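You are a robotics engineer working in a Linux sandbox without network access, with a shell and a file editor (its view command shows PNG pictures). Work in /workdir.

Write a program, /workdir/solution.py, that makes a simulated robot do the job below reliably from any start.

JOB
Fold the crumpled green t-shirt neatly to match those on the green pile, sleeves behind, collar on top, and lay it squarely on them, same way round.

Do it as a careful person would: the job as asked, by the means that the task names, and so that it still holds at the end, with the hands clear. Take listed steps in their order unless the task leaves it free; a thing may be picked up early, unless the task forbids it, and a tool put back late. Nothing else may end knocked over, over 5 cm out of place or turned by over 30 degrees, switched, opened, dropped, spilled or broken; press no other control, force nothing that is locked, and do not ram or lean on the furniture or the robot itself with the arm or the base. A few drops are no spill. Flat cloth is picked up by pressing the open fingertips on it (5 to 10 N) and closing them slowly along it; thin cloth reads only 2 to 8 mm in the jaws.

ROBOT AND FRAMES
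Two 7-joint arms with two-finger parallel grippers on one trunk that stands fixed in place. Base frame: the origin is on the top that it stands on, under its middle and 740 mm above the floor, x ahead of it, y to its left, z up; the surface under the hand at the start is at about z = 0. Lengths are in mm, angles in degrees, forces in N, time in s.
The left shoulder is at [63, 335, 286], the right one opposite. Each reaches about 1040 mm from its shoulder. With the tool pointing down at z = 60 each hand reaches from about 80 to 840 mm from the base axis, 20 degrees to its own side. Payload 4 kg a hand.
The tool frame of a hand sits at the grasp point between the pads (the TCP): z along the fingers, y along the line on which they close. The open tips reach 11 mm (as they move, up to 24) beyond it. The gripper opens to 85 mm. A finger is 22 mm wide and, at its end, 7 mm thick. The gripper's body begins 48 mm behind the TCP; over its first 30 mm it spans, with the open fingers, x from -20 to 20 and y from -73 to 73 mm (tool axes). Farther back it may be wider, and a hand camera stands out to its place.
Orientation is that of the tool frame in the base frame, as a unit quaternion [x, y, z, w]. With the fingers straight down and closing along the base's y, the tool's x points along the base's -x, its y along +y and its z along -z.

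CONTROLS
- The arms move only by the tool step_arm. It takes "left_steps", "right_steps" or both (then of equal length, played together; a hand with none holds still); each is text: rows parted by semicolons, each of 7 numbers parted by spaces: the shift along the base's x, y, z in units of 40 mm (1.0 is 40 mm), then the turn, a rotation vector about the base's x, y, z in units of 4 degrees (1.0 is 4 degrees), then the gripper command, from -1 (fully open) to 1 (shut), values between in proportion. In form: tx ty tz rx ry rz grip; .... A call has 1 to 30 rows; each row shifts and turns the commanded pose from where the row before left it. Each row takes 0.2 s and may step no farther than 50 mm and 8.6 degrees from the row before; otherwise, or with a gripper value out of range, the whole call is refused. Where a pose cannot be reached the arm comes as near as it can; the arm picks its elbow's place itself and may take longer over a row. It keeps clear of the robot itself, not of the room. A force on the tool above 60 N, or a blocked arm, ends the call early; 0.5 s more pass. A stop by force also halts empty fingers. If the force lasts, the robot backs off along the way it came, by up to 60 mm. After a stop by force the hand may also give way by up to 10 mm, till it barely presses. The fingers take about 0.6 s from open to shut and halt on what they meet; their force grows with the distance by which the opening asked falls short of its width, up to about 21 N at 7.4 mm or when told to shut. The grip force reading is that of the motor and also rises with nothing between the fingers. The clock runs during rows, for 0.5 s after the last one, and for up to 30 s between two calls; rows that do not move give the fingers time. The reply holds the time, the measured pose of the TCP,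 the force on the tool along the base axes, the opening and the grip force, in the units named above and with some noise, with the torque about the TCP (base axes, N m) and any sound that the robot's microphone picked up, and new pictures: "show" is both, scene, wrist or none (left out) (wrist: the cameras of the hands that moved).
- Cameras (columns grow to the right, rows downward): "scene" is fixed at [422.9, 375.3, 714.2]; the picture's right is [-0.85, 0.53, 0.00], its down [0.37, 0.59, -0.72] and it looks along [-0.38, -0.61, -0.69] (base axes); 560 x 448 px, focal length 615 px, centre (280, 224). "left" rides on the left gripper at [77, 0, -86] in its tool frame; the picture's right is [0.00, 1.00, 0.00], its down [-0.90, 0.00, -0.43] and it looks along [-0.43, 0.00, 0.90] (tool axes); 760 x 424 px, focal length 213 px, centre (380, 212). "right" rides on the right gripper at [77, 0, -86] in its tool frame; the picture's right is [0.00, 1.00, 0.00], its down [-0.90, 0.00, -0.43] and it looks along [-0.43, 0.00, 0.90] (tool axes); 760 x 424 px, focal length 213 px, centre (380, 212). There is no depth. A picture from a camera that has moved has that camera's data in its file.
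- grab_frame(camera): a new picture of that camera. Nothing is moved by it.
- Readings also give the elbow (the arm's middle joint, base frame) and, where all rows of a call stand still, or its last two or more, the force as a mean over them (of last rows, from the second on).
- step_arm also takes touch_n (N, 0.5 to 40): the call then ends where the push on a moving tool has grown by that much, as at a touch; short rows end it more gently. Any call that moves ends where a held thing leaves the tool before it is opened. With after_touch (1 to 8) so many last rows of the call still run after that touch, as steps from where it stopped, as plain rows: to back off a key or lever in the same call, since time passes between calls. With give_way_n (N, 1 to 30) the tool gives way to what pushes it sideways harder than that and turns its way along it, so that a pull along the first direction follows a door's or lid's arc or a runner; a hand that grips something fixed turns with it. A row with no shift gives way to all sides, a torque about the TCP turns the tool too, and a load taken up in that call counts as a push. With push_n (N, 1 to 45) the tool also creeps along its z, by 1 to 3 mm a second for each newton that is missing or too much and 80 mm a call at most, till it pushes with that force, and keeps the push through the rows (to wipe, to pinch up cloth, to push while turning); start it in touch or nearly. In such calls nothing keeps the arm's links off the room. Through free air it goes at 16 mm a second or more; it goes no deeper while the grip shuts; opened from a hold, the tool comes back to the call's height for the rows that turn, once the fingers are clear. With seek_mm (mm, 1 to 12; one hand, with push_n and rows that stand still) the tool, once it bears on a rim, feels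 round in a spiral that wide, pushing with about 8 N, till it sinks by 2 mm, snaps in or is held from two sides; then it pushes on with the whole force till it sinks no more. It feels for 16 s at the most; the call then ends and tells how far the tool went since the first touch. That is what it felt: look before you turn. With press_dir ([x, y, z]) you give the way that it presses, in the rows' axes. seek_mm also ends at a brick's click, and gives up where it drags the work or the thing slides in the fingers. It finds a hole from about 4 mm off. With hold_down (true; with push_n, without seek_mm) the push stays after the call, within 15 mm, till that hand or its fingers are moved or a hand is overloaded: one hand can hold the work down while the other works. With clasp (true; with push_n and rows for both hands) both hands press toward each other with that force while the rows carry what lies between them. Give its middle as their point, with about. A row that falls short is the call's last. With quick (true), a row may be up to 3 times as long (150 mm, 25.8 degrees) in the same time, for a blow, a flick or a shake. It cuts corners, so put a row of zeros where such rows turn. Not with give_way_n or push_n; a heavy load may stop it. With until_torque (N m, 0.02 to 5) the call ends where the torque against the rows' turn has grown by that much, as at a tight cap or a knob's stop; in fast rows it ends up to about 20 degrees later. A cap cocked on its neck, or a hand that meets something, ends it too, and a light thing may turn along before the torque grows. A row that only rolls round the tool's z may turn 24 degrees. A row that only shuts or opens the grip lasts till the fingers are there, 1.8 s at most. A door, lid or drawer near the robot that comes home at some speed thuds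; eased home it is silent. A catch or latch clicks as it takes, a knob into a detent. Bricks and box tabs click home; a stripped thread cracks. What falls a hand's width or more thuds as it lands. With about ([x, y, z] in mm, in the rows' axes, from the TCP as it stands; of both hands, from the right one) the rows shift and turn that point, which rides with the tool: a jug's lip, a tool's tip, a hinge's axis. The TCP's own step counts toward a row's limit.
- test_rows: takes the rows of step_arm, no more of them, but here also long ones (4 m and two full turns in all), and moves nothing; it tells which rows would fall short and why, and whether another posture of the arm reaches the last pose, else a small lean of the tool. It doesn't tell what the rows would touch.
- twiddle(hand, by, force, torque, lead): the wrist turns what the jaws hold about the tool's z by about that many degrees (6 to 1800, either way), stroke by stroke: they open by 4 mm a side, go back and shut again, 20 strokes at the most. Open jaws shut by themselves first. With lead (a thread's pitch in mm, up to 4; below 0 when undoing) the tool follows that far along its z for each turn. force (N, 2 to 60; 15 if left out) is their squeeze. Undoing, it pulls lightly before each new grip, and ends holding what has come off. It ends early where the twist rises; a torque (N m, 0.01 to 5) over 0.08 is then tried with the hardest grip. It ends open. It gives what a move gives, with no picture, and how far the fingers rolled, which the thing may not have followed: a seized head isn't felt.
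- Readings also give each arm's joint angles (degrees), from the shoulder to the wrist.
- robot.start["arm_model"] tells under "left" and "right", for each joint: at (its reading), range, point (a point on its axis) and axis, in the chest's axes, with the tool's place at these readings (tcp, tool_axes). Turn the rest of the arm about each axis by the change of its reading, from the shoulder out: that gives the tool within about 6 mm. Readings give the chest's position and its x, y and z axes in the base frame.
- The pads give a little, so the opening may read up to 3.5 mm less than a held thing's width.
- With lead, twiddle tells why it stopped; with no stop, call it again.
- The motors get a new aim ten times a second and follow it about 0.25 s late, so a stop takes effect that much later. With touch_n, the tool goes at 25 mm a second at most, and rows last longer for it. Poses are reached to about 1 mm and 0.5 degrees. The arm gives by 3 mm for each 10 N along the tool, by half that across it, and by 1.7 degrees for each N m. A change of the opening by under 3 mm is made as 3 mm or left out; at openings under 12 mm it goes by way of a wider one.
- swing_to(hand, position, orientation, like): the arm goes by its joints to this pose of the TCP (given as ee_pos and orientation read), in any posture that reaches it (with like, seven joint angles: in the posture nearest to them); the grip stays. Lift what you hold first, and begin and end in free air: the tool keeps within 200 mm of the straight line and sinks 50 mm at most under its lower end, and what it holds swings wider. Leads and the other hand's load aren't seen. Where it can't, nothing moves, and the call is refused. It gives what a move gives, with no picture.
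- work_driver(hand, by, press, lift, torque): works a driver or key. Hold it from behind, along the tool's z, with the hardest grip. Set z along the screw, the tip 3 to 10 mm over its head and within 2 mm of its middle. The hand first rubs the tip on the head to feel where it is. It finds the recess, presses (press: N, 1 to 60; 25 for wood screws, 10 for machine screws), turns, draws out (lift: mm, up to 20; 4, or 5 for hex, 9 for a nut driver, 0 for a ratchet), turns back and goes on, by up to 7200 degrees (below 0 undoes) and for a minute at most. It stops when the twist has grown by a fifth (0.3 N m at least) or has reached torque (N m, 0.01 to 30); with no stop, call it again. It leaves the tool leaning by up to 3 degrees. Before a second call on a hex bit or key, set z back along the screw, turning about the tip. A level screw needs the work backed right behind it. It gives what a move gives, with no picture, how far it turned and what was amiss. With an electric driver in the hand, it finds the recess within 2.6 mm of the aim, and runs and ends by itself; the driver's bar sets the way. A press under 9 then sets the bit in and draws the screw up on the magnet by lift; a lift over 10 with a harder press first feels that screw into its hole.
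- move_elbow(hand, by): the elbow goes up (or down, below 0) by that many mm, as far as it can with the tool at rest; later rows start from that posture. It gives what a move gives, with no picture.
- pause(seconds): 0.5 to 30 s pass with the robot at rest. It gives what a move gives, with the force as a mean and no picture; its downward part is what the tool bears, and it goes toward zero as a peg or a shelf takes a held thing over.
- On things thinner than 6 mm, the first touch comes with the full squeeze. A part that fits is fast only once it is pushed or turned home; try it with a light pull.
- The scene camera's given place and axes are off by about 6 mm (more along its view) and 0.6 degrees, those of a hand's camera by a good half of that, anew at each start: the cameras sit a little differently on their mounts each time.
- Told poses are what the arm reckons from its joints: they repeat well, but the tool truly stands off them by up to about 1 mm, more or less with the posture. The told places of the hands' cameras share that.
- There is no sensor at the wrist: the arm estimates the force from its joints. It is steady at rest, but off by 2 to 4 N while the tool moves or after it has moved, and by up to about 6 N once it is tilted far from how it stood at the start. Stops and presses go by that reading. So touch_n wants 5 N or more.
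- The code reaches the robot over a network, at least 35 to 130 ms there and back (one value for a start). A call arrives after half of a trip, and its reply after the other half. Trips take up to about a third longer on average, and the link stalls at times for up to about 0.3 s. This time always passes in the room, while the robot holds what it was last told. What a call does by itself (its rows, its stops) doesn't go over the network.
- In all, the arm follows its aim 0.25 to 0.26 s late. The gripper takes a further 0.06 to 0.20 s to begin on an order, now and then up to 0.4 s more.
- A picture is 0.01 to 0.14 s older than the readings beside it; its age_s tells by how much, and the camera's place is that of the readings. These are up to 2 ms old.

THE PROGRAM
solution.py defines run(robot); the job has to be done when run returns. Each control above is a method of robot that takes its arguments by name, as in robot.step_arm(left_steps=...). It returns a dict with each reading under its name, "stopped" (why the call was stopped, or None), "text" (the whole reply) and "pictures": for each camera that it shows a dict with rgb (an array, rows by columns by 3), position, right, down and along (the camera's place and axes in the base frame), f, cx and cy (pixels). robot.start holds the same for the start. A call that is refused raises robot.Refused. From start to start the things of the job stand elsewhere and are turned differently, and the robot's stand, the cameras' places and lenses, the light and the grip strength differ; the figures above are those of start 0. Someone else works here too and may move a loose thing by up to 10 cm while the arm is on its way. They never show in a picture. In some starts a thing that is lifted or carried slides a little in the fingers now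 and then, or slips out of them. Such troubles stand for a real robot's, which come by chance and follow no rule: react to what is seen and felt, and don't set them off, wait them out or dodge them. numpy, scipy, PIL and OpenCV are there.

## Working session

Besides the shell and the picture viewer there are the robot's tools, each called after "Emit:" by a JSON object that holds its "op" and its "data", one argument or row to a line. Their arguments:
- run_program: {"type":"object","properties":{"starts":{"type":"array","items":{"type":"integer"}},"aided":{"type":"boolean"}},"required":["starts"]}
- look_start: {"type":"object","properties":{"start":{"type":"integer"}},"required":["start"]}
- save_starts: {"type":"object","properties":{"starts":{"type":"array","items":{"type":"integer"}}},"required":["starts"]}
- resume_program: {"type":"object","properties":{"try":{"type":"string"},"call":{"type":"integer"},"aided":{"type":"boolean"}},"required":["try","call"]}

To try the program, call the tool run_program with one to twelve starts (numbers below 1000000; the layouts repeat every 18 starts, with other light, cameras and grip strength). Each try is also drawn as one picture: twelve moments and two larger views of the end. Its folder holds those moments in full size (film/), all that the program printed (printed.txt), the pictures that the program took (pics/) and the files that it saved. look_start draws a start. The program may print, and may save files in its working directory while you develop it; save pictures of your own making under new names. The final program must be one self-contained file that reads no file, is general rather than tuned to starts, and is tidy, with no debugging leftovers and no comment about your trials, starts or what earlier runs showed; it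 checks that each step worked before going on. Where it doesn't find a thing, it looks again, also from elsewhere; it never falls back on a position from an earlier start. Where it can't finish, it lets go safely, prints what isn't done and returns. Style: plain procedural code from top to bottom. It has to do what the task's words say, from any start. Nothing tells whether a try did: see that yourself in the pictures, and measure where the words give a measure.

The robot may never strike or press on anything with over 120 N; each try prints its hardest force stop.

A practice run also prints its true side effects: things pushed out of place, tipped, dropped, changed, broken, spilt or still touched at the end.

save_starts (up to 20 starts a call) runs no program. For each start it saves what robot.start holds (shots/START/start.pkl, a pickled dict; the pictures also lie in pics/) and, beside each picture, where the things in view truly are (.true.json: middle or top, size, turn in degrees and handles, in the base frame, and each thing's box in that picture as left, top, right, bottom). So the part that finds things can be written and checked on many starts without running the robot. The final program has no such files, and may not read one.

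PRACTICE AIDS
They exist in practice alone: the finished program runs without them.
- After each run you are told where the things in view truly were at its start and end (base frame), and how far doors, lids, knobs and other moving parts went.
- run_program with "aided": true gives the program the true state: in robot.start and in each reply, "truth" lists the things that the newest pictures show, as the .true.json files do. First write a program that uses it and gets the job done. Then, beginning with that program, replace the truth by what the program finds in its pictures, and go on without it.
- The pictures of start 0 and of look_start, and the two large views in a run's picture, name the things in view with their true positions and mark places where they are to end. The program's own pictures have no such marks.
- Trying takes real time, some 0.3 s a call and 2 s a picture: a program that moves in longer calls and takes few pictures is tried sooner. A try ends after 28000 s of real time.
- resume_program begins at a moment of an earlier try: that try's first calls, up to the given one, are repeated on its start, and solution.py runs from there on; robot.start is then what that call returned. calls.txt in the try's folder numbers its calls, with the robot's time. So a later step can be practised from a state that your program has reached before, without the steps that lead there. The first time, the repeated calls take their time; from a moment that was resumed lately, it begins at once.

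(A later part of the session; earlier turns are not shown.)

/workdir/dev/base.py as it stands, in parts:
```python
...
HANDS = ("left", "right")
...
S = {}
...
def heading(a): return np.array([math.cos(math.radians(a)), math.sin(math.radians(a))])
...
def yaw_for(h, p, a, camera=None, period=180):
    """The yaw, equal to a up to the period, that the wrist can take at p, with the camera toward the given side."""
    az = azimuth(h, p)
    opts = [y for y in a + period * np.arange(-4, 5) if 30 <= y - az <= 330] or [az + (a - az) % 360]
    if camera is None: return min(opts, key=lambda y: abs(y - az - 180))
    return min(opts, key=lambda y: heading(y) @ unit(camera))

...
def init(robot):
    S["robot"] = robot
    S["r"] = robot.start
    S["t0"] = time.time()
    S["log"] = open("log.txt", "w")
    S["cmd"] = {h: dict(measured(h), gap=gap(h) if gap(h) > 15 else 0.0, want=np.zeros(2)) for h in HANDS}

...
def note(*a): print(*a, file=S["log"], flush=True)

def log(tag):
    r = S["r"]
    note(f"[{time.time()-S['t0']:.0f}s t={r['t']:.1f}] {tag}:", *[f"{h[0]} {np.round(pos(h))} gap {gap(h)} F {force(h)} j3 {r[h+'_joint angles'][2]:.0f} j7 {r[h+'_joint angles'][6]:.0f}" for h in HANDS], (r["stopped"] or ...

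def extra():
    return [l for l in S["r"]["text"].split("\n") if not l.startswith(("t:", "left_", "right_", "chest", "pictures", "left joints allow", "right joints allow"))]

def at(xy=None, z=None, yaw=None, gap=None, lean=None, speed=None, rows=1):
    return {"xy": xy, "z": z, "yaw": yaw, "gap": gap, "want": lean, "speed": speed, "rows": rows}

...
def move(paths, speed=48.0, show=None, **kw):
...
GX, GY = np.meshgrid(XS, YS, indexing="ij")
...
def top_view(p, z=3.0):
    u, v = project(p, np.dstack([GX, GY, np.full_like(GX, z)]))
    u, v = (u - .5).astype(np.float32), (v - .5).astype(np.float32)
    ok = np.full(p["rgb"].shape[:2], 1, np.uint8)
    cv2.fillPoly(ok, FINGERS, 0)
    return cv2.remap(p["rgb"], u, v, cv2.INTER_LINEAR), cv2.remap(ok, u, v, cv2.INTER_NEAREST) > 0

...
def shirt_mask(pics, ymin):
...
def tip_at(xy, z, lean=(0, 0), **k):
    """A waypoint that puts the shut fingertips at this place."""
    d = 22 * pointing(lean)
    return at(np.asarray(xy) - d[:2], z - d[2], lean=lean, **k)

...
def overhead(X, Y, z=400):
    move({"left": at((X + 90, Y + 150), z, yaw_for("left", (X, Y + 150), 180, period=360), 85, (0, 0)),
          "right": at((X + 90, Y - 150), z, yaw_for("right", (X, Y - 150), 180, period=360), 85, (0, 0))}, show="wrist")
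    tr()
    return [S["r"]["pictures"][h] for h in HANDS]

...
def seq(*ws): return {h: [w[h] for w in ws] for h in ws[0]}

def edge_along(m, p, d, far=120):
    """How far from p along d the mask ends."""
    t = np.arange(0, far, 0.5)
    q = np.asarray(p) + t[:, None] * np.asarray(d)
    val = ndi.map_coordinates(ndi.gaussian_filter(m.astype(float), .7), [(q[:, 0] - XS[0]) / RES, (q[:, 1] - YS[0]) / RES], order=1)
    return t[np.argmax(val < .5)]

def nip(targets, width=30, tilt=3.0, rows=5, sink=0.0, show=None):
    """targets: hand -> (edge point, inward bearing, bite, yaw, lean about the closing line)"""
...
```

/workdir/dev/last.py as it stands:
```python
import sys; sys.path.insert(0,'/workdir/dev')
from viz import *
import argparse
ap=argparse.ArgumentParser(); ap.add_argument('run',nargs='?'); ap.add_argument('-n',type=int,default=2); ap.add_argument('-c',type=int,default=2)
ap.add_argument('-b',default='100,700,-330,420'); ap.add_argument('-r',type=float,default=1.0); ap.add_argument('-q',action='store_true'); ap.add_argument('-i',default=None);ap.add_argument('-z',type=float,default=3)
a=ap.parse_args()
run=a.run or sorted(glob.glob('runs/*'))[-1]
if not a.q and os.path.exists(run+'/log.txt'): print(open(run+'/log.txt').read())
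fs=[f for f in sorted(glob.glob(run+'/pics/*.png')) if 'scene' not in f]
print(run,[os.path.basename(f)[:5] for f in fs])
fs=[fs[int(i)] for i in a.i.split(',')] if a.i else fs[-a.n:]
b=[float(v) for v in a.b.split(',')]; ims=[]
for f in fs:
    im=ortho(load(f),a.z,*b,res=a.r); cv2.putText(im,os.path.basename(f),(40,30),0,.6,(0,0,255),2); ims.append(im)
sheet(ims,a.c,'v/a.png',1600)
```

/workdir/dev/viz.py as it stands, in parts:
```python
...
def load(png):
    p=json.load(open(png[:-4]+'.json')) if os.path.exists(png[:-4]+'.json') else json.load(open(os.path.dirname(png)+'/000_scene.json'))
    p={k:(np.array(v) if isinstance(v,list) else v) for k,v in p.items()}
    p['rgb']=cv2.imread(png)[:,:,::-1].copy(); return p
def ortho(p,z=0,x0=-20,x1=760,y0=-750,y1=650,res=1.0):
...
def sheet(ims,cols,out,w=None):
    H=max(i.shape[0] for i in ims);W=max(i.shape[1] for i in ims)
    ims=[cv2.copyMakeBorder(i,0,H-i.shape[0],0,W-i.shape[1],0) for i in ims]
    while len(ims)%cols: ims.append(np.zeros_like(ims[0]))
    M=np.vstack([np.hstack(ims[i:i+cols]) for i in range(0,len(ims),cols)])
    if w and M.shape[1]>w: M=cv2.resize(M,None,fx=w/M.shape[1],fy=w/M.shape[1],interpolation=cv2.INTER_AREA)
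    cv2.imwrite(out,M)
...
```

View /workdir/v/a.png

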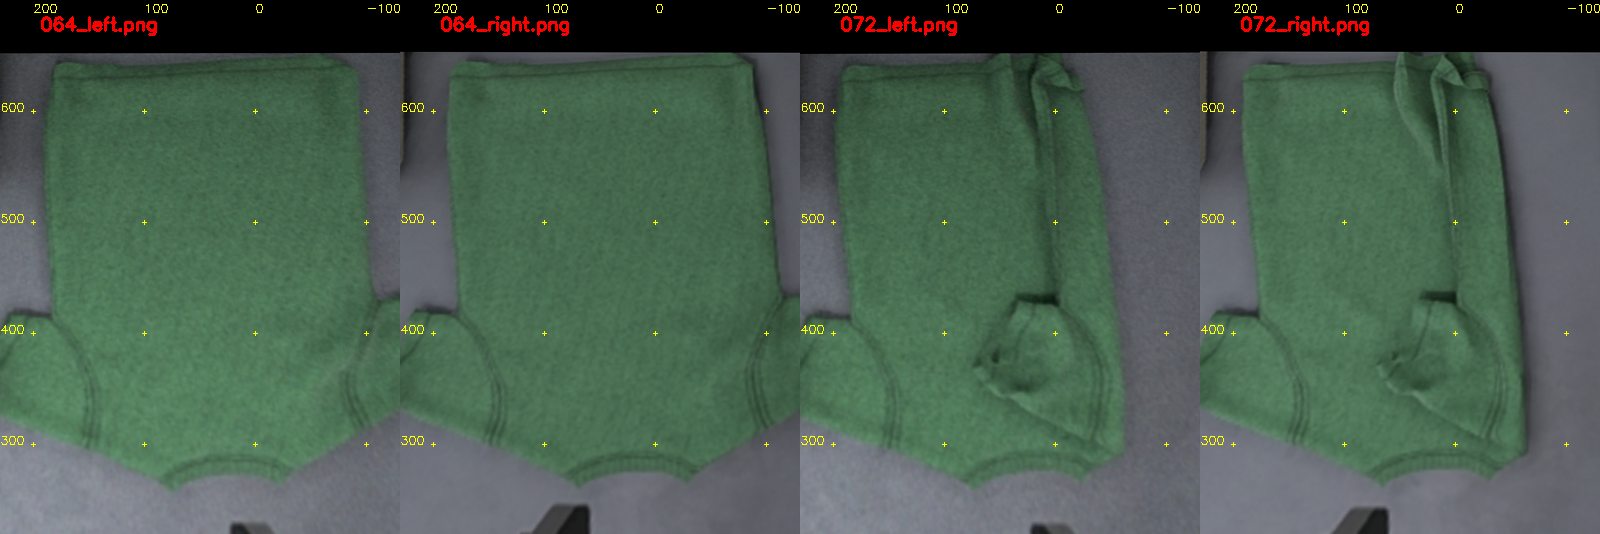

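```bash
cd /workdir && cat > dev/e15.py <<'E'
def run(robot):
    init(robot)
    X, Y = 354, 38
    o, a = np.array([259., 25.]), 3.3
    U, V = heading(a), heading(a + 90)
    P = lambda u, v: o + U * u + V * v
    F2 = 2 * 86 + 9
    for s, far, near in ((-1, "left", "right"), (1, "right", "left")):
        m = shirt_mask(overhead(X + 20, Y, 330), -250)
        us = {far: 358, near: 118}
        e = {h: 100 + edge_along(m, P(us[h], s * 100), s * V, 160) for h in HANDS}
        note(e)
        cam = {far: -U, near: U}
        yaw = {h: yaw_for(h, P(us[h], s * e[h]), a, camera=cam[h]) for h in HANDS}
        if not nip({h: (P(us[h], s * e[h]), a - s * 90, 19, yaw[h], (0, 0)) for h in HANDS}, width=26, tilt=2): return
        l0 = {h: S["cmd"][h]["want"] for h in HANDS}
        L = {far: 35, near: 30}
        full = {far: 147, near: 217}
        D = 22 if s < 0 else 8
        o = o + s * V * D
        ws = [{h: tip_at(P(us[h], s * (full[h] - 17)), 12, l0[h], speed=12) for h in HANDS}]
        for t in (30, 60, 90, 120, 150, 180):
            w = {}
            for h in HANDS:
                r = full[h] - 17 - F2 / 2
                lean = l0[h] * (1 - t / 180) + V * s * L[h] * t / 180
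                w[h] = tip_at(P(us[h], s * (F2 / 2 + r * math.cos(math.radians(t)))), 6 + 8 * t / 180 + (3 + 0.8 * r) * math.sin(math.radians(t)), lean)
            ws.append(w)
        move(seq(*ws), speed=25, show="wrist"); log("over")
        move({h: [at(gap=14, rows=3), at(S["cmd"][h]["p"][:2] - V * s * 30, S["cmd"][h]["p"][2] + 2, speed=12), at(z=140, lean=(0, 0))] for h in HANDS})
    overhead(X + 20, Y, 330)
    log("end")
E
cat dev/base.py dev/e15.py > solution.py
```

```text
(no output)
```

Emit:
{"op": "resume_program", "data": {
  "try": "011_start2",
  "call": 41,
  "aided": true
}}

```text
start 2: the program ran to its end; ended at 173 s after 10 calls; force stops 0; side effects: tee is still touched; picture: runs/020_start2/film.png
truly, at the start (base frame, mm): green t-shirt middle [335.0, -83.0, 22.0], its own corners (two of the hem, then the upper outer ends) [[295.0, -144.0, 17.0], [288.0, -113.0, 2.0], [347.0, -110.0, 1.0], [252.0, -1.0, 1.0]], the middle of its top edge [363.0, -57.0, 4.0], 23% lying open; folded purple t-shirt middle [604.0, -246.0, 30.0], turned -89.0 degrees; folded purple t-shirt middle [610.0, -252.0, 10.0], turned -91.0 degrees; folded green t-shirt middle [334.0, -382.0, 51.0], turned -90.0 degrees; folded green t-shirt middle [329.0, -381.0, 30.0], turned -89.0 degrees; folded green t-shirt middle [335.0, -387.0, 10.0], turned -91.0 degrees; peg basket middle [625.0, 310.0, 25.0], turned -90.0 degrees
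truly, at the end (base frame, mm): green t-shirt middle [465.0, 41.0, 5.0], its own corners (two of the hem, then the upper outer ends) [[659.0, 156.0, 7.0], [631.0, -22.0, 17.0], [371.0, 31.0, 17.0], [381.0, 233.0, 1.0]], the middle of its top edge [289.0, 21.0, 2.0], 77% lying open; peg basket middle [625.0, 310.0, 25.0], turned -90.0 degrees; guest tray middle [355.0, 530.0, 13.0], turned -90.0 degrees; folded purple t-shirt middle [604.0, -246.0, 30.0], turned -89.0 degrees; folded purple t-shirt middle [610.0, -252.0, 10.0], turned -91.0 degrees
```

```bash
cd /workdir && python3 dev/last.py -i=-6,-5,-2,-1 -c 4 -b 220,700,-130,230 -r 0.9 -z 10 | sed 's/j3 [-0-9]* j7 [-0-9]*//g'
```

```text
   truth [[640.0, 178.0, 2.0], [630.0, -81.0, 2.0], [379.0, -192.0, 6.0], [349.0, 238.0, 17.0]] neck [275.0, 21.0, 2.0] open 0.96 top 22.0
{'left': np.float64(135.0), 'right': np.float64(223.5)}
[9s t=148.1] pressed: l [623. -85.  27.] gap 25.6 F [-0.4  0.9  3.7]  r [ 390. -187.   27.] gap 25.6 F [-0.9 -0.2 10. ]  
[18s t=150.3] shut: l [622. -74.  27.] gap 3.2 F [-1.3 -1.3  2.9]  r [ 390. -176.   28.] gap 2.4 F [ 0.9 -1.4  8. ]  
[39s t=155.4] over: l [619. -16.  33.] gap 2.8 F [ 0.5 -0.8  0.6]  r [376.  38.  34.] gap 2.4 F [1.2 1.2 2.1]  
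   truth [[665.0, 151.0, 4.0], [629.0, -24.0, 17.0], [368.0, 28.0, 17.0], [376.0, 227.0, 17.0]] neck [287.0, 17.0, 2.0] open 0.78 top 22.0
{'left': np.float64(233.5), 'right': np.float64(140.0)}
[61s t=171.2] pressed: l [364. 238.  26.] gap 26.0 F [-1.4  1.2  3.5]  r [607. 157.  27.] gap 26.0 F [ 0.3 -0.7  3.1]  
[72s t=173.3] shut: l [365. 227.  26.] gap 1.2 F [-0.5  1.9  2.8]  r [608. 146.  28.] gap 2.4 F [1.1 0.3 3.6]  

runs/020_start2 ['063_l', '063_r', '064_l', '064_r', '069_l', '069_r', '072_l', '072_r']
```

View /workdir/v/a.png

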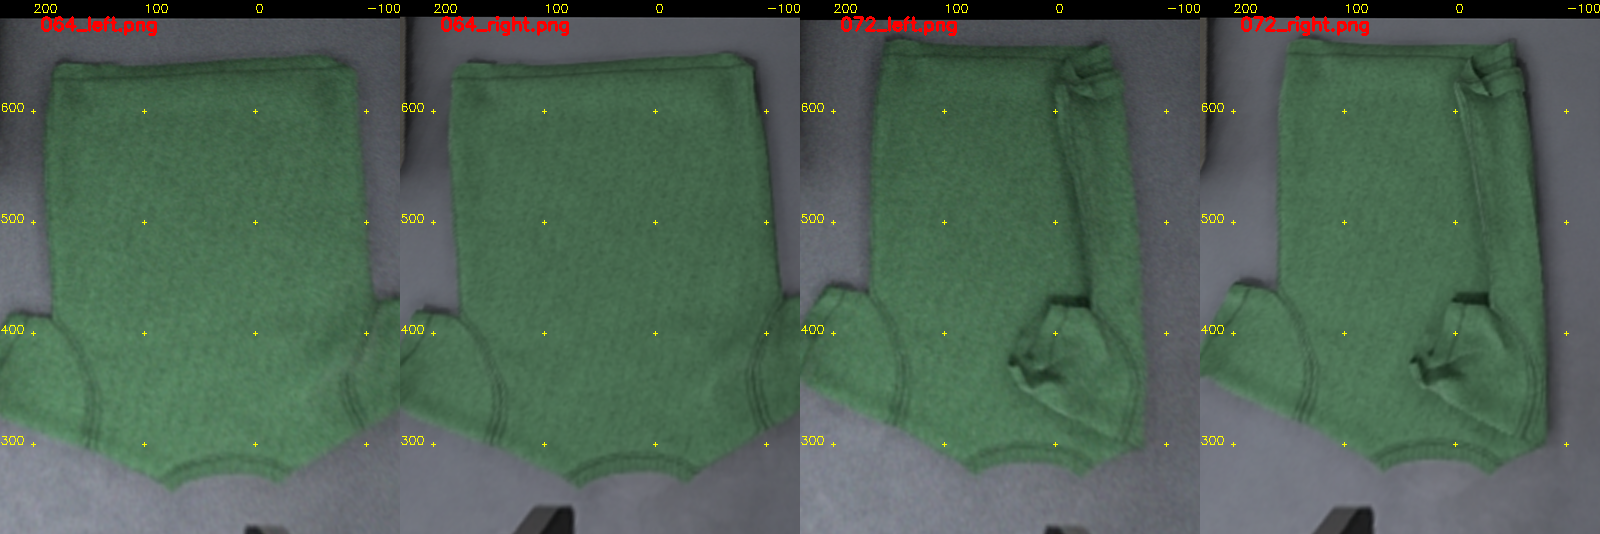

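```bash
cd /workdir && python3 - <<'E'
import sys; sys.path.insert(0,'dev')
from viz import *
ims=[]
for r in ('005','006','007','008','009','010'):
    fs=sorted(glob.glob(f'runs/{r}_start2/pics/*_right.png'))
    im=ortho(load(fs[-1]),3,60,740,-300,380,1.6); cv2.putText(im,r,(40,30),0,.6,(0,0,255),2); ims.append(im)
for r in ('007','010'):
    for f in sorted(glob.glob(f'runs/{r}_start2/pics/*_scene.png'))[-1 if r=='007' else -2:][:1]:
        ims.append(cv2.resize(cv2.imread(f),(425,340)))
sheet(ims,4,'v/a.png')
E
diff <(sed -n '/^def run/,$p' runs/007_start2/solution.py) /dev/null | cut -c3-
```

```text
18d0
def run(robot):
    init(robot)
    X, Y = 354, 58
    note(S["cmd"])
    pl, pr = np.array([235., 262.]), np.array([490., -48.])
    yl, yr = yaw_for("left", pl, 160), yaw_for("right", pr, 10)
    pinch({"left": (pl, yl), "right": (pr, yr)})
    a0 = bearing(pl - pr); w = 395
    def both(c, z, a):
        P = pair(c, a, w)
        return {"left": at(P["left"], z, yl + a - a0), "right": at(P["right"], z, yr + a - a0)}
    def seq(*ws): return {h: [w[h] for w in ws] for h in HANDS}
    move(seq(both((pl + pr) / 2, 200, a0), both((X + 70, Y - 130), 390, 175), both((X + 70, Y - 130), 390, 175)), show="both"); log("up"); tr()
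    move(seq(both((X + 70, Y - 110), 300, 175), both((X + 70, Y + 130), 50, 175)))
    log("down")
    let_go(HANDS)
    overhead(X, Y)
    log("end")
```

View /workdir/v/a.png

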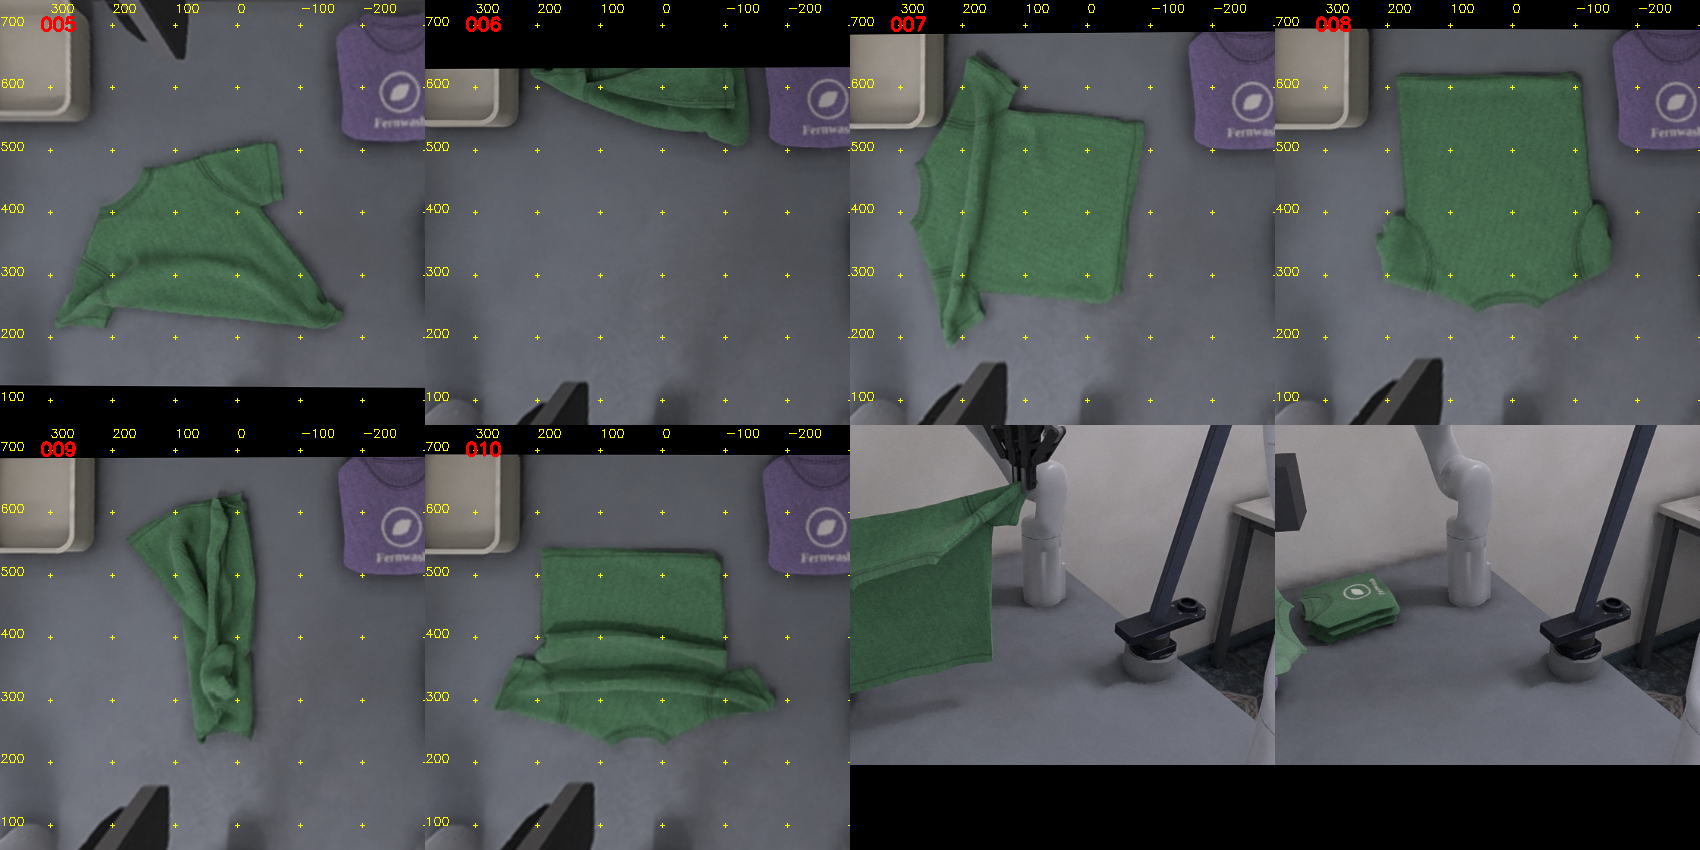

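```bash
cd /workdir && python3 - <<'E'
import sys; sys.path.insert(0,'dev')
from viz import *
ims=[]
for s in (0,3,4,7,9,12,14,16):
    for h in ('left','right'):
        im=cv2.imread(f'shots/{s}/pics/000_{h}.png'); im=cv2.resize(im,(456,254),interpolation=cv2.INTER_AREA); cv2.putText(im,f'{s}{h}',(10,20),0,.6,(0,0,255),2); ims.append(im)
sheet(ims,4,'v/a.png')
for s in range(18):
    r=pickle.load(open(f'shots/{s}/start.pkl','rb')); print(s,r['left_ee_pos'],r['right_ee_pos'],r['pictures']['left']['f'],r['pictures']['right']['f'],r['pictures']['left']['rgb'].shape, r['chest position'])
E
```

```text
0 [459.4, 25.9, 362.7] [438.4, -525.7, 302.4] 212.6 212.6 (424, 760, 3) [0.2, 0.0, 285.8]
1 [450.3, 93.3, 258.0] [469.5, -427.4, 256.4] 212.6 212.6 (424, 760, 3) [0.0, -0.2, 285.8]
2 [440.5, 133.2, 303.9] [493.4, -228.2, 284.3] 212.6 212.6 (424, 760, 3) [-0.1, -0.0, 286.0]
3 [487.9, 240.0, 252.5] [439.3, -136.6, 268.1] 212.6 212.6 (424, 760, 3) [-0.0, 0.1, 285.7]
4 [459.7, -4.4, 362.2] [385.1, -590.5, 317.7] 212.6 212.6 (424, 760, 3) [-0.2, -0.1, 285.6]
5 [441.5, 127.5, 257.3] [476.3, -262.0, 276.2] 212.6 212.6 (424, 760, 3) [0.1, -0.1, 285.7]
6 [543.8, 11.5, 299.4] [384.1, -384.6, 334.9] 212.6 212.6 (424, 760, 3) [-0.1, 0.0, 285.8]
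7 [372.3, -55.8, 346.8] [428.2, -486.5, 308.8] 212.6 212.6 (424, 760, 3) [-0.1, 0.1, 285.8]
8 [457.8, -40.2, 362.8] [425.1, -470.2, 360.6] 212.6 212.6 (424, 760, 3) [0.0, 0.1, 285.8]
9 [477.2, 260.4, 332.2] [368.1, -78.3, 357.5] 212.6 212.6 (424, 760, 3) [-0.1, 0.1, 285.8]
10 [416.4, 195.5, 340.6] [436.2, -145.3, 328.3] 212.6 212.6 (424, 760, 3) [-0.1, 0.0, 285.7]
11 [429.8, 162.4, 266.9] [478.6, -257.4, 254.2] 212.6 212.6 (424, 760, 3) [-0.1, -0.1, 285.8]
12 [471.3, 413.0, 348.1] [376.4, -0.3, 272.8] 212.6 212.6 (424, 760, 3) [-0.1, -0.0, 285.8]
13 [365.6, 88.8, 358.8] [557.8, -396.9, 255.3] 212.6 212.6 (424, 760, 3) [-0.0, -0.0, 286.0]
14 [421.2, 183.9, 281.9] [462.3, -286.7, 257.1] 212.6 212.6 (424, 760, 3) [-0.0, -0.1, 286.0]
15 [459.7, -11.1, 362.0] [436.0, -450.0, 307.2] 212.6 212.6 (424, 760, 3) [0.1, -0.1, 285.8]
16 [457.0, -50.5, 362.1] [425.4, -527.0, 267.7] 212.6 212.6 (424, 760, 3) [0.1, -0.0, 285.8]
17 [459.4, 16.8, 362.7] [437.2, -469.1, 294.2] 212.6 212.6 (424, 760, 3) [0.0, -0.0, 285.9]
```

View /workdir/v/a.png

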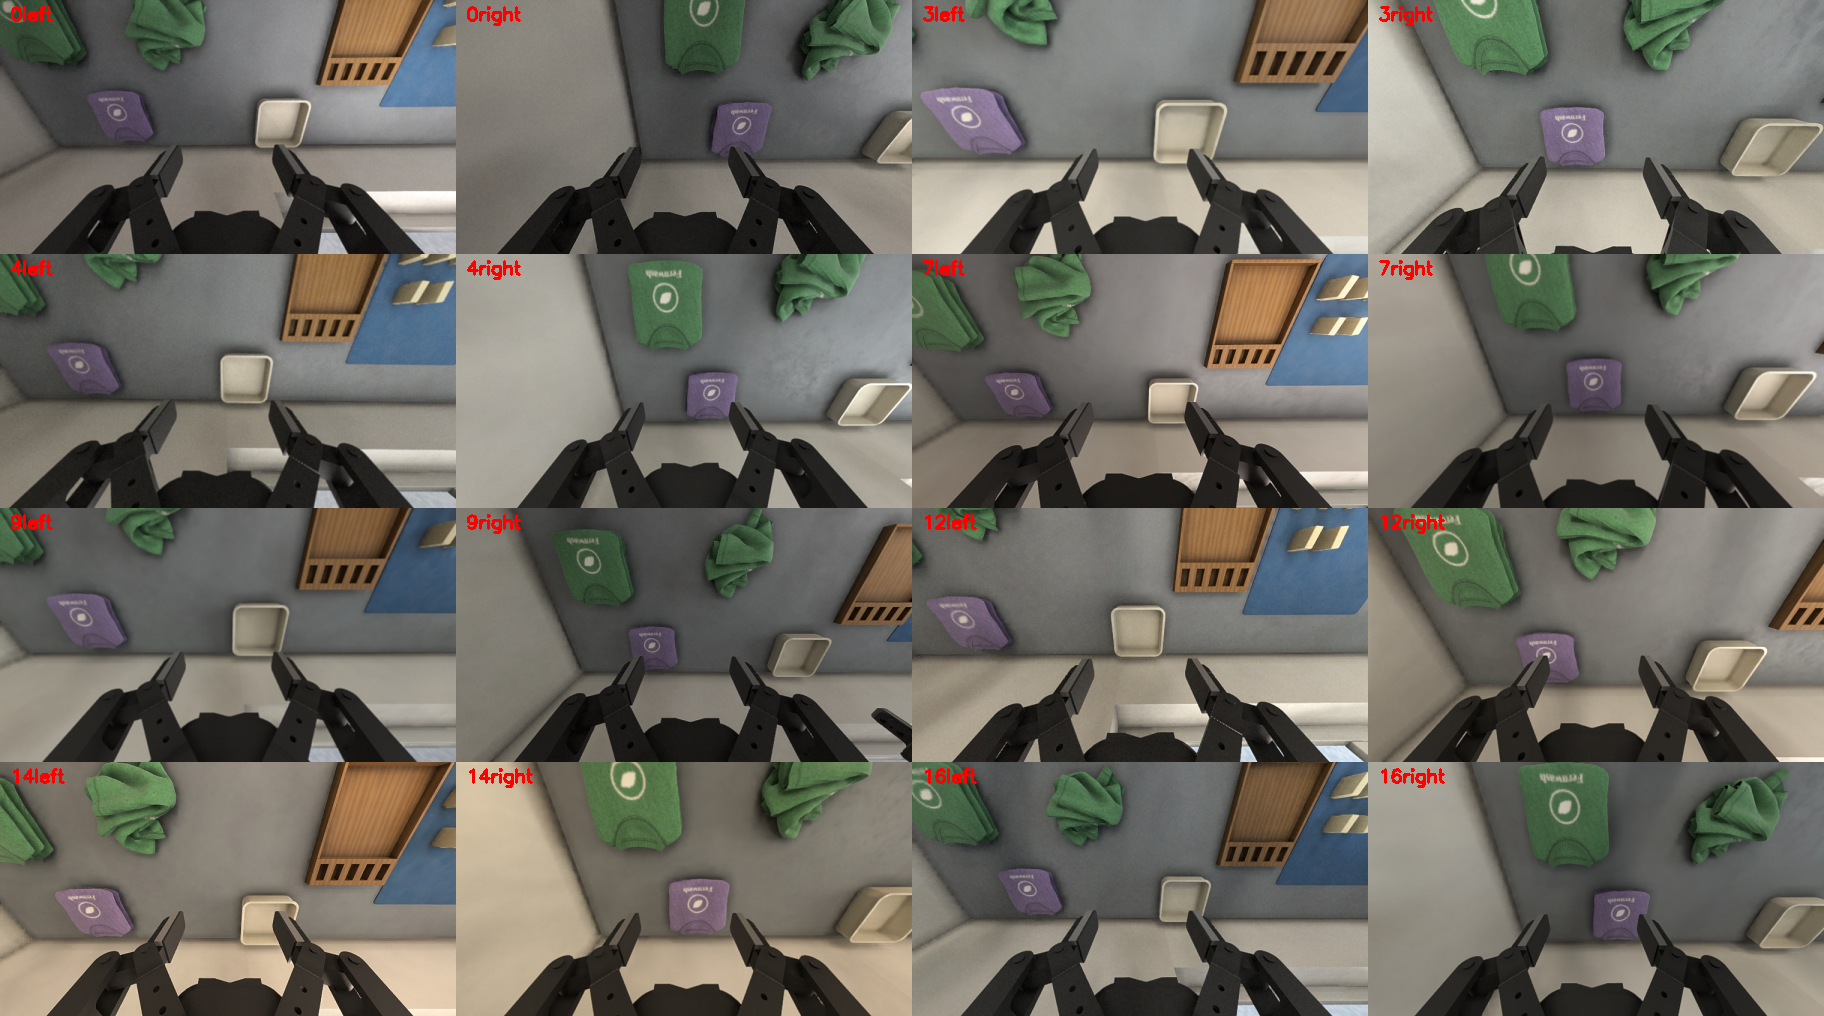

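```bash
cd /workdir && cat > dev/e16.py <<'E'
def run(robot):
    init(robot)
    move({h: at(z=380, yaw=180) for h in HANDS}, show="wrist")
    log("survey")
E
cat dev/base.py dev/e16.py > solution.py
```

```text
(no output)
```

Emit:
{"op": "run_program", "data": {
  "starts": [0,3,4,7,9,12,13,14,16]
}}

```text
start 0: the program ran to its end; ended at 5 s after 1 calls; force stops 0; side effects: none; picture: runs/021_start0/film.png
truly, at the start (base frame, mm): green t-shirt middle [295.0, -144.0, 22.0], its own corners (two of the hem, then the upper outer ends) [[233.0, -182.0, 17.0], [240.0, -151.0, 2.0], [294.0, -173.0, 1.0], [255.0, -35.0, 1.0]], the middle of its top edge [331.0, -133.0, 4.0], 23% lying open; folded green t-shirt middle [284.0, -482.0, 51.0], turned -90.0 degrees; folded green t-shirt middle [279.0, -481.0, 30.0], turned -89.0 degrees; folded green t-shirt middle [285.0, -487.0, 10.0], turned -91.0 degrees; folded purple t-shirt middle [554.0, -346.0, 30.0], turned -89.0 degrees; folded purple t-shirt middle [560.0, -352.0, 10.0], turned -91.0 degrees; peg basket middle [575.0, 210.0, 25.0], turned -90.0 degrees
truly, at the end (base frame, mm): green t-shirt middle [295.0, -144.0, 22.0], its own corners (two of the hem, then the upper outer ends) [[233.0, -182.0, 17.0], [240.0, -151.0, 2.0], [294.0, -173.0, 1.0], [255.0, -35.0, 1.0]], the middle of its top edge [331.0, -133.0, 4.0], 23% lying open; folded green t-shirt middle [284.0, -482.0, 51.0], turned -90.0 degrees; folded green t-shirt middle [279.0, -481.0, 30.0], turned -89.0 degrees; folded green t-shirt middle [285.0, -487.0, 10.0], turned -91.0 degrees; folded purple t-shirt middle [554.0, -346.0, 30.0], turned -89.0 degrees; folded purple t-shirt middle [560.0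, -352.0, 10.0], turned -91.0 degrees; peg basket middle [575.0, 210.0, 25.0], turned -90.0 degrees

start 3: the program ran to its end; ended at 5 s after 1 calls; force stops 0; side effects: none; picture: runs/021_start3/film.png
truly, at the start (base frame, mm): green t-shirt middle [262.0, 4.0, 22.0], its own corners (two of the hem, then the upper outer ends) [[230.0, -61.0, 17.0], [219.0, -31.0, 2.0], [277.0, -21.0, 1.0], [170.0, 75.0, 1.0]], the middle of its top edge [287.0, 33.0, 4.0], 23% lying open; folded purple t-shirt middle [554.0, -196.0, 30.0], turned -89.0 degrees; peg basket middle [575.0, 360.0, 25.0], turned -90.0 degrees; folded purple t-shirt middle [560.0, -202.0, 10.0], turned -91.0 degrees; folded green t-shirt middle [284.0, -332.0, 51.0], turned -90.0 degrees; folded green t-shirt middle [279.0, -331.0, 30.0], turned -89.0 degrees; folded green t-shirt middle [285.0, -337.0, 10.0], turned -91.0 degrees; guest tray middle [305.0, 580.0, 13.0], turned -90.0 degrees
truly, at the end (base frame, mm): green t-shirt middle [262.0, 4.0, 22.0], its own corners (two of the hem, then the upper outer ends) [[230.0, -61.0, 17.0], [219.0, -31.0, 2.0], [277.0, -21.0, 1.0], [170.0, 75.0, 1.0]], the middle of its top edge [287.0, 33.0, 4.0], 23% lying open; folded purple t-shirt middle [554.0, -196.0, 30.0], turned -89.0 degrees; folded purple t-shirt middle [560.0, -202.0, 10.0], turned -91.0 degrees; peg basket middle [575.0, 360.0, 25.0], turned -90.0 degrees; folded green t-shirt middle [284.0, -332.0, 51.0], turned -90.0 degrees; folded green t-shirt middle [279.0, -331.0, 30.0], turned -89.0 degrees; folded green t-shirt middle [285.0, -337.0, 10.0], turned -91.0 degrees

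start 4: the program ran to its end; ended at 5 s after 1 calls; force stops 0; side effects: none; picture: runs/021_start4/film.png
truly, at the start (base frame, mm): green t-shirt middle [207.0, -274.0, 22.0], its own corners (two of the hem, then the upper outer ends) [[143.0, -309.0, 17.0], [152.0, -278.0, 2.0], [205.0, -303.0, 1.0], [174.0, -163.0, 1.0]], the middle of its top edge [245.0, -265.0, 4.0], 23% lying open; folded green t-shirt middle [284.0, -632.0, 51.0], turned -90.0 degrees; folded green t-shirt middle [279.0, -631.0, 30.0], turned -89.0 degrees; folded green t-shirt middle [285.0, -637.0, 10.0], turned -91.0 degrees; folded purple t-shirt middle [554.0, -496.0, 30.0], turned -89.0 degrees; folded purple t-shirt middle [560.0, -502.0, 10.0], turned -91.0 degrees; peg basket middle [575.0, 60.0, 25.0], turned -90.0 degrees
truly, at the end (base frame, mm): green t-shirt middle [207.0, -274.0, 22.0], its own corners (two of the hem, then the upper outer ends) [[143.0, -309.0, 17.0], [152.0, -278.0, 2.0], [205.0, -303.0, 1.0], [174.0, -163.0, 1.0]], the middle of its top edge [245.0, -265.0, 4.0], 23% lying open; folded green t-shirt middle [284.0, -632.0, 51.0], turned -90.0 degrees; folded green t-shirt middle [279.0, -631.0, 30.0], turned -89.0 degrees; folded green t-shirt middle [285.0, -637.0, 10.0], turned -91.0 degrees; peg basket middle [575.0, 60.0, 25.0], turned -90.0 degrees; folded purple t-shirt middle [554.0, -496.0, 30.0], turned -89.0 degrees; folded purple t-shirt middle [560.0, -502.0, 10.0], turned -91.0 degrees

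start 7: the program ran to its end; ended at 5 s after 1 calls; force stops 0; side effects: none; picture: runs/021_start7/film.png
truly, at the start (base frame, mm): green t-shirt middle [235.0, -288.0, 22.0], its own corners (two of the hem, then the upper outer ends) [[192.0, -347.0, 17.0], [186.0, -315.0, 2.0], [245.0, -315.0, 1.0], [157.0, -202.0, 1.0]], the middle of its top edge [264.0, -264.0, 4.0], 23% lying open; folded purple t-shirt middle [554.0, -496.0, 30.0], turned -89.0 degrees; folded purple t-shirt middle [560.0, -502.0, 10.0], turned -91.0 degrees; folded green t-shirt middle [284.0, -632.0, 51.0], turned -90.0 degrees; folded green t-shirt middle [279.0, -631.0, 30.0], turned -89.0 degrees; folded green t-shirt middle [285.0, -637.0, 10.0], turned -91.0 degrees; peg basket middle [575.0, 60.0, 25.0], turned -90.0 degrees
truly, at the end (base frame, mm): green t-shirt middle [235.0, -288.0, 22.0], its own corners (two of the hem, then the upper outer ends) [[192.0, -347.0, 17.0], [186.0, -315.0, 2.0], [245.0, -315.0, 1.0], [157.0, -202.0, 1.0]], the middle of its top edge [264.0, -264.0, 4.0], 23% lying open; folded purple t-shirt middle [554.0, -496.0, 30.0], turned -89.0 degrees; folded green t-shirt middle [284.0, -632.0, 51.0], turned -90.0 degrees; folded purple t-shirt middle [560.0, -502.0, 10.0], turned -91.0 degrees; folded green t-shirt middle [279.0, -631.0, 30.0], turned -89.0 degrees; folded green t-shirt middle [285.0, -637.0, 10.0], turned -91.0 degrees; peg basket middle [575.0, 60.0, 25.0], turned -90.0 degrees

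start 9: the program ran to its end; ended at 5 s after 1 calls; force stops 0; side effects: none; picture: runs/021_start9/film.png
truly, at the start (base frame, mm): green t-shirt middle [247.0, 69.0, 22.0], its own corners (two of the hem, then the upper outer ends) [[203.0, 12.0, 17.0], [198.0, 43.0, 2.0], [257.0, 41.0, 1.0], [172.0, 158.0, 1.0]], the middle of its top edge [278.0, 92.0, 4.0], 24% lying open; peg basket middle [575.0, 360.0, 25.0], turned -90.0 degrees; folded purple t-shirt middle [554.0, -196.0, 30.0], turned -89.0 degrees; folded green t-shirt middle [284.0, -332.0, 51.0], turned -90.0 degrees; folded purple t-shirt middle [560.0, -202.0, 10.0], turned -91.0 degrees; folded green t-shirt middle [279.0, -331.0, 30.0], turned -89.0 degrees; folded green t-shirt middle [285.0, -337.0, 10.0], turned -91.0 degrees
truly, at the end (base frame, mm): green t-shirt middle [247.0, 69.0, 22.0], its own corners (two of the hem, then the upper outer ends) [[203.0, 12.0, 17.0], [198.0, 43.0, 2.0], [257.0, 41.0, 1.0], [172.0, 158.0, 1.0]], the middle of its top edge [278.0, 92.0, 4.0], 24% lying open; peg basket middle [575.0, 360.0, 25.0], turned -90.0 degrees; folded purple t-shirt middle [554.0, -196.0, 30.0], turned -89.0 degrees; folded green t-shirt middle [284.0, -332.0, 51.0], turned -90.0 degrees; folded purple t-shirt middle [560.0, -202.0, 10.0], turned -91.0 degrees; folded green t-shirt middle [279.0, -331.0, 30.0], turned -89.0 degrees

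start 12: the program ran to its end; ended at 5 s after 1 calls; force stops 0; side effects: none; picture: runs/021_start12/film.png
truly, at the start (base frame, mm): green t-shirt middle [209.0, 19.0, 22.0], its own corners (two of the hem, then the upper outer ends) [[149.0, -22.0, 17.0], [155.0, 10.0, 2.0], [210.0, -10.0, 1.0], [165.0, 127.0, 1.0]], the middle of its top edge [245.0, 31.0, 4.0], 24% lying open; folded purple t-shirt middle [554.0, -146.0, 30.0], turned -89.0 degrees; peg basket middle [575.0, 410.0, 25.0], turned -90.0 degrees; folded purple t-shirt middle [560.0, -152.0, 10.0], turned -91.0 degrees; folded green t-shirt middle [284.0, -282.0, 51.0], turned -90.0 degrees; folded green t-shirt middle [279.0, -281.0, 30.0], turned -89.0 degrees; folded green t-shirt middle [285.0, -287.0, 10.0], turned -91.0 degrees; guest tray middle [305.0, 630.0, 13.0], turned -90.0 degrees
truly, at the end (base frame, mm): green t-shirt middle [209.0, 19.0, 22.0], its own corners (two of the hem, then the upper outer ends) [[149.0, -22.0, 17.0], [155.0, 10.0, 2.0], [210.0, -10.0, 1.0], [165.0, 127.0, 1.0]], the middle of its top edge [245.0, 31.0, 4.0], 24% lying open; peg basket middle [575.0, 410.0, 25.0], turned -90.0 degrees; folded purple t-shirt middle [554.0, -146.0, 30.0], turned -89.0 degrees; folded purple t-shirt middle [560.0, -152.0, 10.0], turned -91.0 degrees; folded green t-shirt middle [284.0, -282.0, 51.0], turned -90.0 degrees

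start 13: the program ran to its end; ended at 5 s after 1 calls; force stops 0; side effects: none; picture: runs/021_start13/film.png
truly, at the start (base frame, mm): green t-shirt middle [334.0, -98.0, 22.0], its own corners (two of the hem, then the upper outer ends) [[280.0, -146.0, 17.0], [281.0, -114.0, 2.0], [339.0, -126.0, 1.0], [276.0, 3.0, 1.0]], the middle of its top edge [368.0, -80.0, 4.0], 23% lying open; folded purple t-shirt middle [604.0, -296.0, 30.0], turned -89.0 degrees; folded purple t-shirt middle [610.0, -302.0, 10.0], turned -91.0 degrees; folded green t-shirt middle [334.0, -432.0, 51.0], turned -90.0 degrees; folded green t-shirt middle [329.0, -431.0, 30.0], turned -89.0 degrees; folded green t-shirt middle [335.0, -437.0, 10.0], turned -91.0 degrees
truly, at the end (base frame, mm): green t-shirt middle [334.0, -98.0, 22.0], its own corners (two of the hem, then the upper outer ends) [[280.0, -146.0, 17.0], [281.0, -114.0, 2.0], [339.0, -126.0, 1.0], [276.0, 3.0, 1.0]], the middle of its top edge [368.0, -80.0, 4.0], 23% lying open; folded purple t-shirt middle [604.0, -296.0, 30.0], turned -89.0 degrees; folded purple t-shirt middle [610.0, -302.0, 10.0], turned -91.0 degrees; folded green t-shirt middle [334.0, -432.0, 51.0], turned -90.0 degrees; folded green t-shirt middle [329.0, -431.0, 30.0], turned -89.0 degrees; folded green t-shirt middle [335.0, -437.0, 10.0], turned -91.0 degrees

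start 14: the program ran to its end; ended at 5 s after 1 calls; force stops 0; side effects: none; picture: runs/021_start14/film.png
truly, at the start (base frame, mm): green t-shirt middle [300.0, -38.0, 22.0], its own corners (two of the hem, then the upper outer ends) [[262.0, -100.0, 17.0], [254.0, -68.0, 2.0], [313.0, -64.0, 1.0], [216.0, 42.0, 1.0]], the middle of its top edge [328.0, -12.0, 4.0], 23% lying open; folded green t-shirt middle [334.0, -382.0, 51.0], turned -90.0 degrees; folded purple t-shirt middle [604.0, -246.0, 30.0], turned -89.0 degrees; folded green t-shirt middle [329.0, -381.0, 30.0], turned -89.0 degrees; folded purple t-shirt middle [610.0, -252.0, 10.0], turned -91.0 degrees; folded green t-shirt middle [335.0, -387.0, 10.0], turned -91.0 degrees; peg basket middle [625.0, 310.0, 25.0], turned -90.0 degrees; guest tray middle [355.0, 530.0, 13.0], turned -90.0 degrees
truly, at the end (base frame, mm): green t-shirt middle [300.0, -38.0, 22.0], its own corners (two of the hem, then the upper outer ends) [[262.0, -100.0, 17.0], [254.0, -68.0, 2.0], [313.0, -64.0, 1.0], [216.0, 42.0, 1.0]], the middle of its top edge [328.0, -12.0, 4.0], 23% lying open; folded green t-shirt middle [334.0, -382.0, 51.0], turned -90.0 degrees; folded purple t-shirt middle [604.0, -246.0, 30.0], turned -89.0 degrees; folded green t-shirt middle [329.0, -381.0, 30.0], turned -89.0 degrees; folded purple t-shirt middle [610.0, -252.0, 10.0], turned -91.0 degrees; folded green t-shirt middle [335.0, -387.0, 10.0], turned -91.0 degrees; peg basket middle [625.0, 310.0, 25.0], turned -90.0 degrees

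start 16: the program ran to its end; ended at 5 s after 1 calls; force stops 0; side effects: none; picture: runs/021_start16/film.png
truly, at the start (base frame, mm): green t-shirt middle [330.0, -210.0, 22.0], its own corners (two of the hem, then the upper outer ends) [[267.0, -248.0, 17.0], [275.0, -216.0, 2.0], [329.0, -239.0, 1.0], [291.0, -100.0, 1.0]], the middle of its top edge [366.0, -200.0, 4.0], 23% lying open; folded green t-shirt middle [334.0, -582.0, 51.0], turned -90.0 degrees; folded green t-shirt middle [329.0, -581.0, 30.0], turned -89.0 degrees; folded green t-shirt middle [335.0, -587.0, 10.0], turned -91.0 degrees; folded purple t-shirt middle [604.0, -446.0, 30.0], turned -89.0 degrees; folded purple t-shirt middle [610.0, -452.0, 10.0], turned -91.0 degrees; peg basket middle [625.0, 110.0, 25.0], turned -90.0 degrees
truly, at the end (base frame, mm): green t-shirt middle [330.0, -210.0, 22.0], its own corners (two of the hem, then the upper outer ends) [[267.0, -248.0, 17.0], [275.0, -216.0, 2.0], [329.0, -239.0, 1.0], [291.0, -100.0, 1.0]], the middle of its top edge [366.0, -200.0, 4.0], 23% lying open; folded green t-shirt middle [334.0, -582.0, 51.0], turned -90.0 degrees; folded green t-shirt middle [329.0, -581.0, 30.0], turned -89.0 degrees; folded green t-shirt middle [335.0, -587.0, 10.0], turned -91.0 degrees; folded purple t-shirt middle [604.0, -446.0, 30.0], turned -89.0 degrees; folded purple t-shirt middle [610.0, -452.0, 10.0], turned -91.0 degrees; peg basket middle [625.0, 110.0, 25.0], turned -90.0 degrees
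```

```bash
cd /workdir && cat > dev/t1.py <<'E'
import sys; sys.path.insert(0,'dev')
from viz import *
exec(open('dev/base.py').read())
ims=[]
for s in (0,4,9,14):
  for f in sorted(glob.glob(f'runs/021_start{s}/pics/*_[lr]*.png'))[1:4:2]:
    p=load(f); rgb,ok=top_view(p,0)
    fl=np.log(cv2.GaussianBlur(rgb.astype(np.float32),(0,0),1.5)+4)
    c=np.dstack([fl[...,0]-fl[...,1],fl[...,2]-fl[...,1]])
    near=ok&(np.hypot(GX-p['position'][0],GY-p['position'][1])<300)&(GX<600)
    H,ea,eb=np.histogram2d(c[near][:,0],c[near][:,1],bins=100,range=[[-.5,.5]]*2)
    i,j=np.unravel_index(ndi.gaussian_filter(H,1.5).argmax(),H.shape); c0=np.array([ea[i]+.005,eb[j]+.005])
    d=c-c0
    print(f,c0.round(3), 'green',np.median(d[ok&(d.max(2)<-.15)],0).round(2))
    vis=np.dstack([128+d[...,1]*700,np.full(GX.shape,128),128+d[...,0]*700]).clip(0,255).astype(np.uint8); vis[~ok]=0
    ims+=[rgb[::-1,::-1,::-1].copy(),vis[::-1,::-1].copy()]
sheet(ims,4,'v/a.png',1800)
E
python3 dev/t1.py
```

```text
runs/021_start0/pics/000_right.png [-0.005 -0.005] green [-0.34 -0.34]
runs/021_start0/pics/001_right.png [-0.005 -0.005] green [-0.34 -0.33]
runs/021_start4/pics/000_right.png [-0.025 -0.005] green [-0.34 -0.34]
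runs/021_start4/pics/001_right.png [-0.025 -0.005] green [-0.34 -0.34]
runs/021_start9/pics/000_right.png [-0.015 -0.005] green [-0.34 -0.36]
runs/021_start9/pics/001_right.png [-0.015 -0.015] green [-0.33 -0.34]
runs/021_start14/pics/000_right.png [ 0.045 -0.105] green [-0.34 -0.35]
runs/021_start14/pics/001_right.png [ 0.045 -0.105] green [-0.33 -0.35]
```

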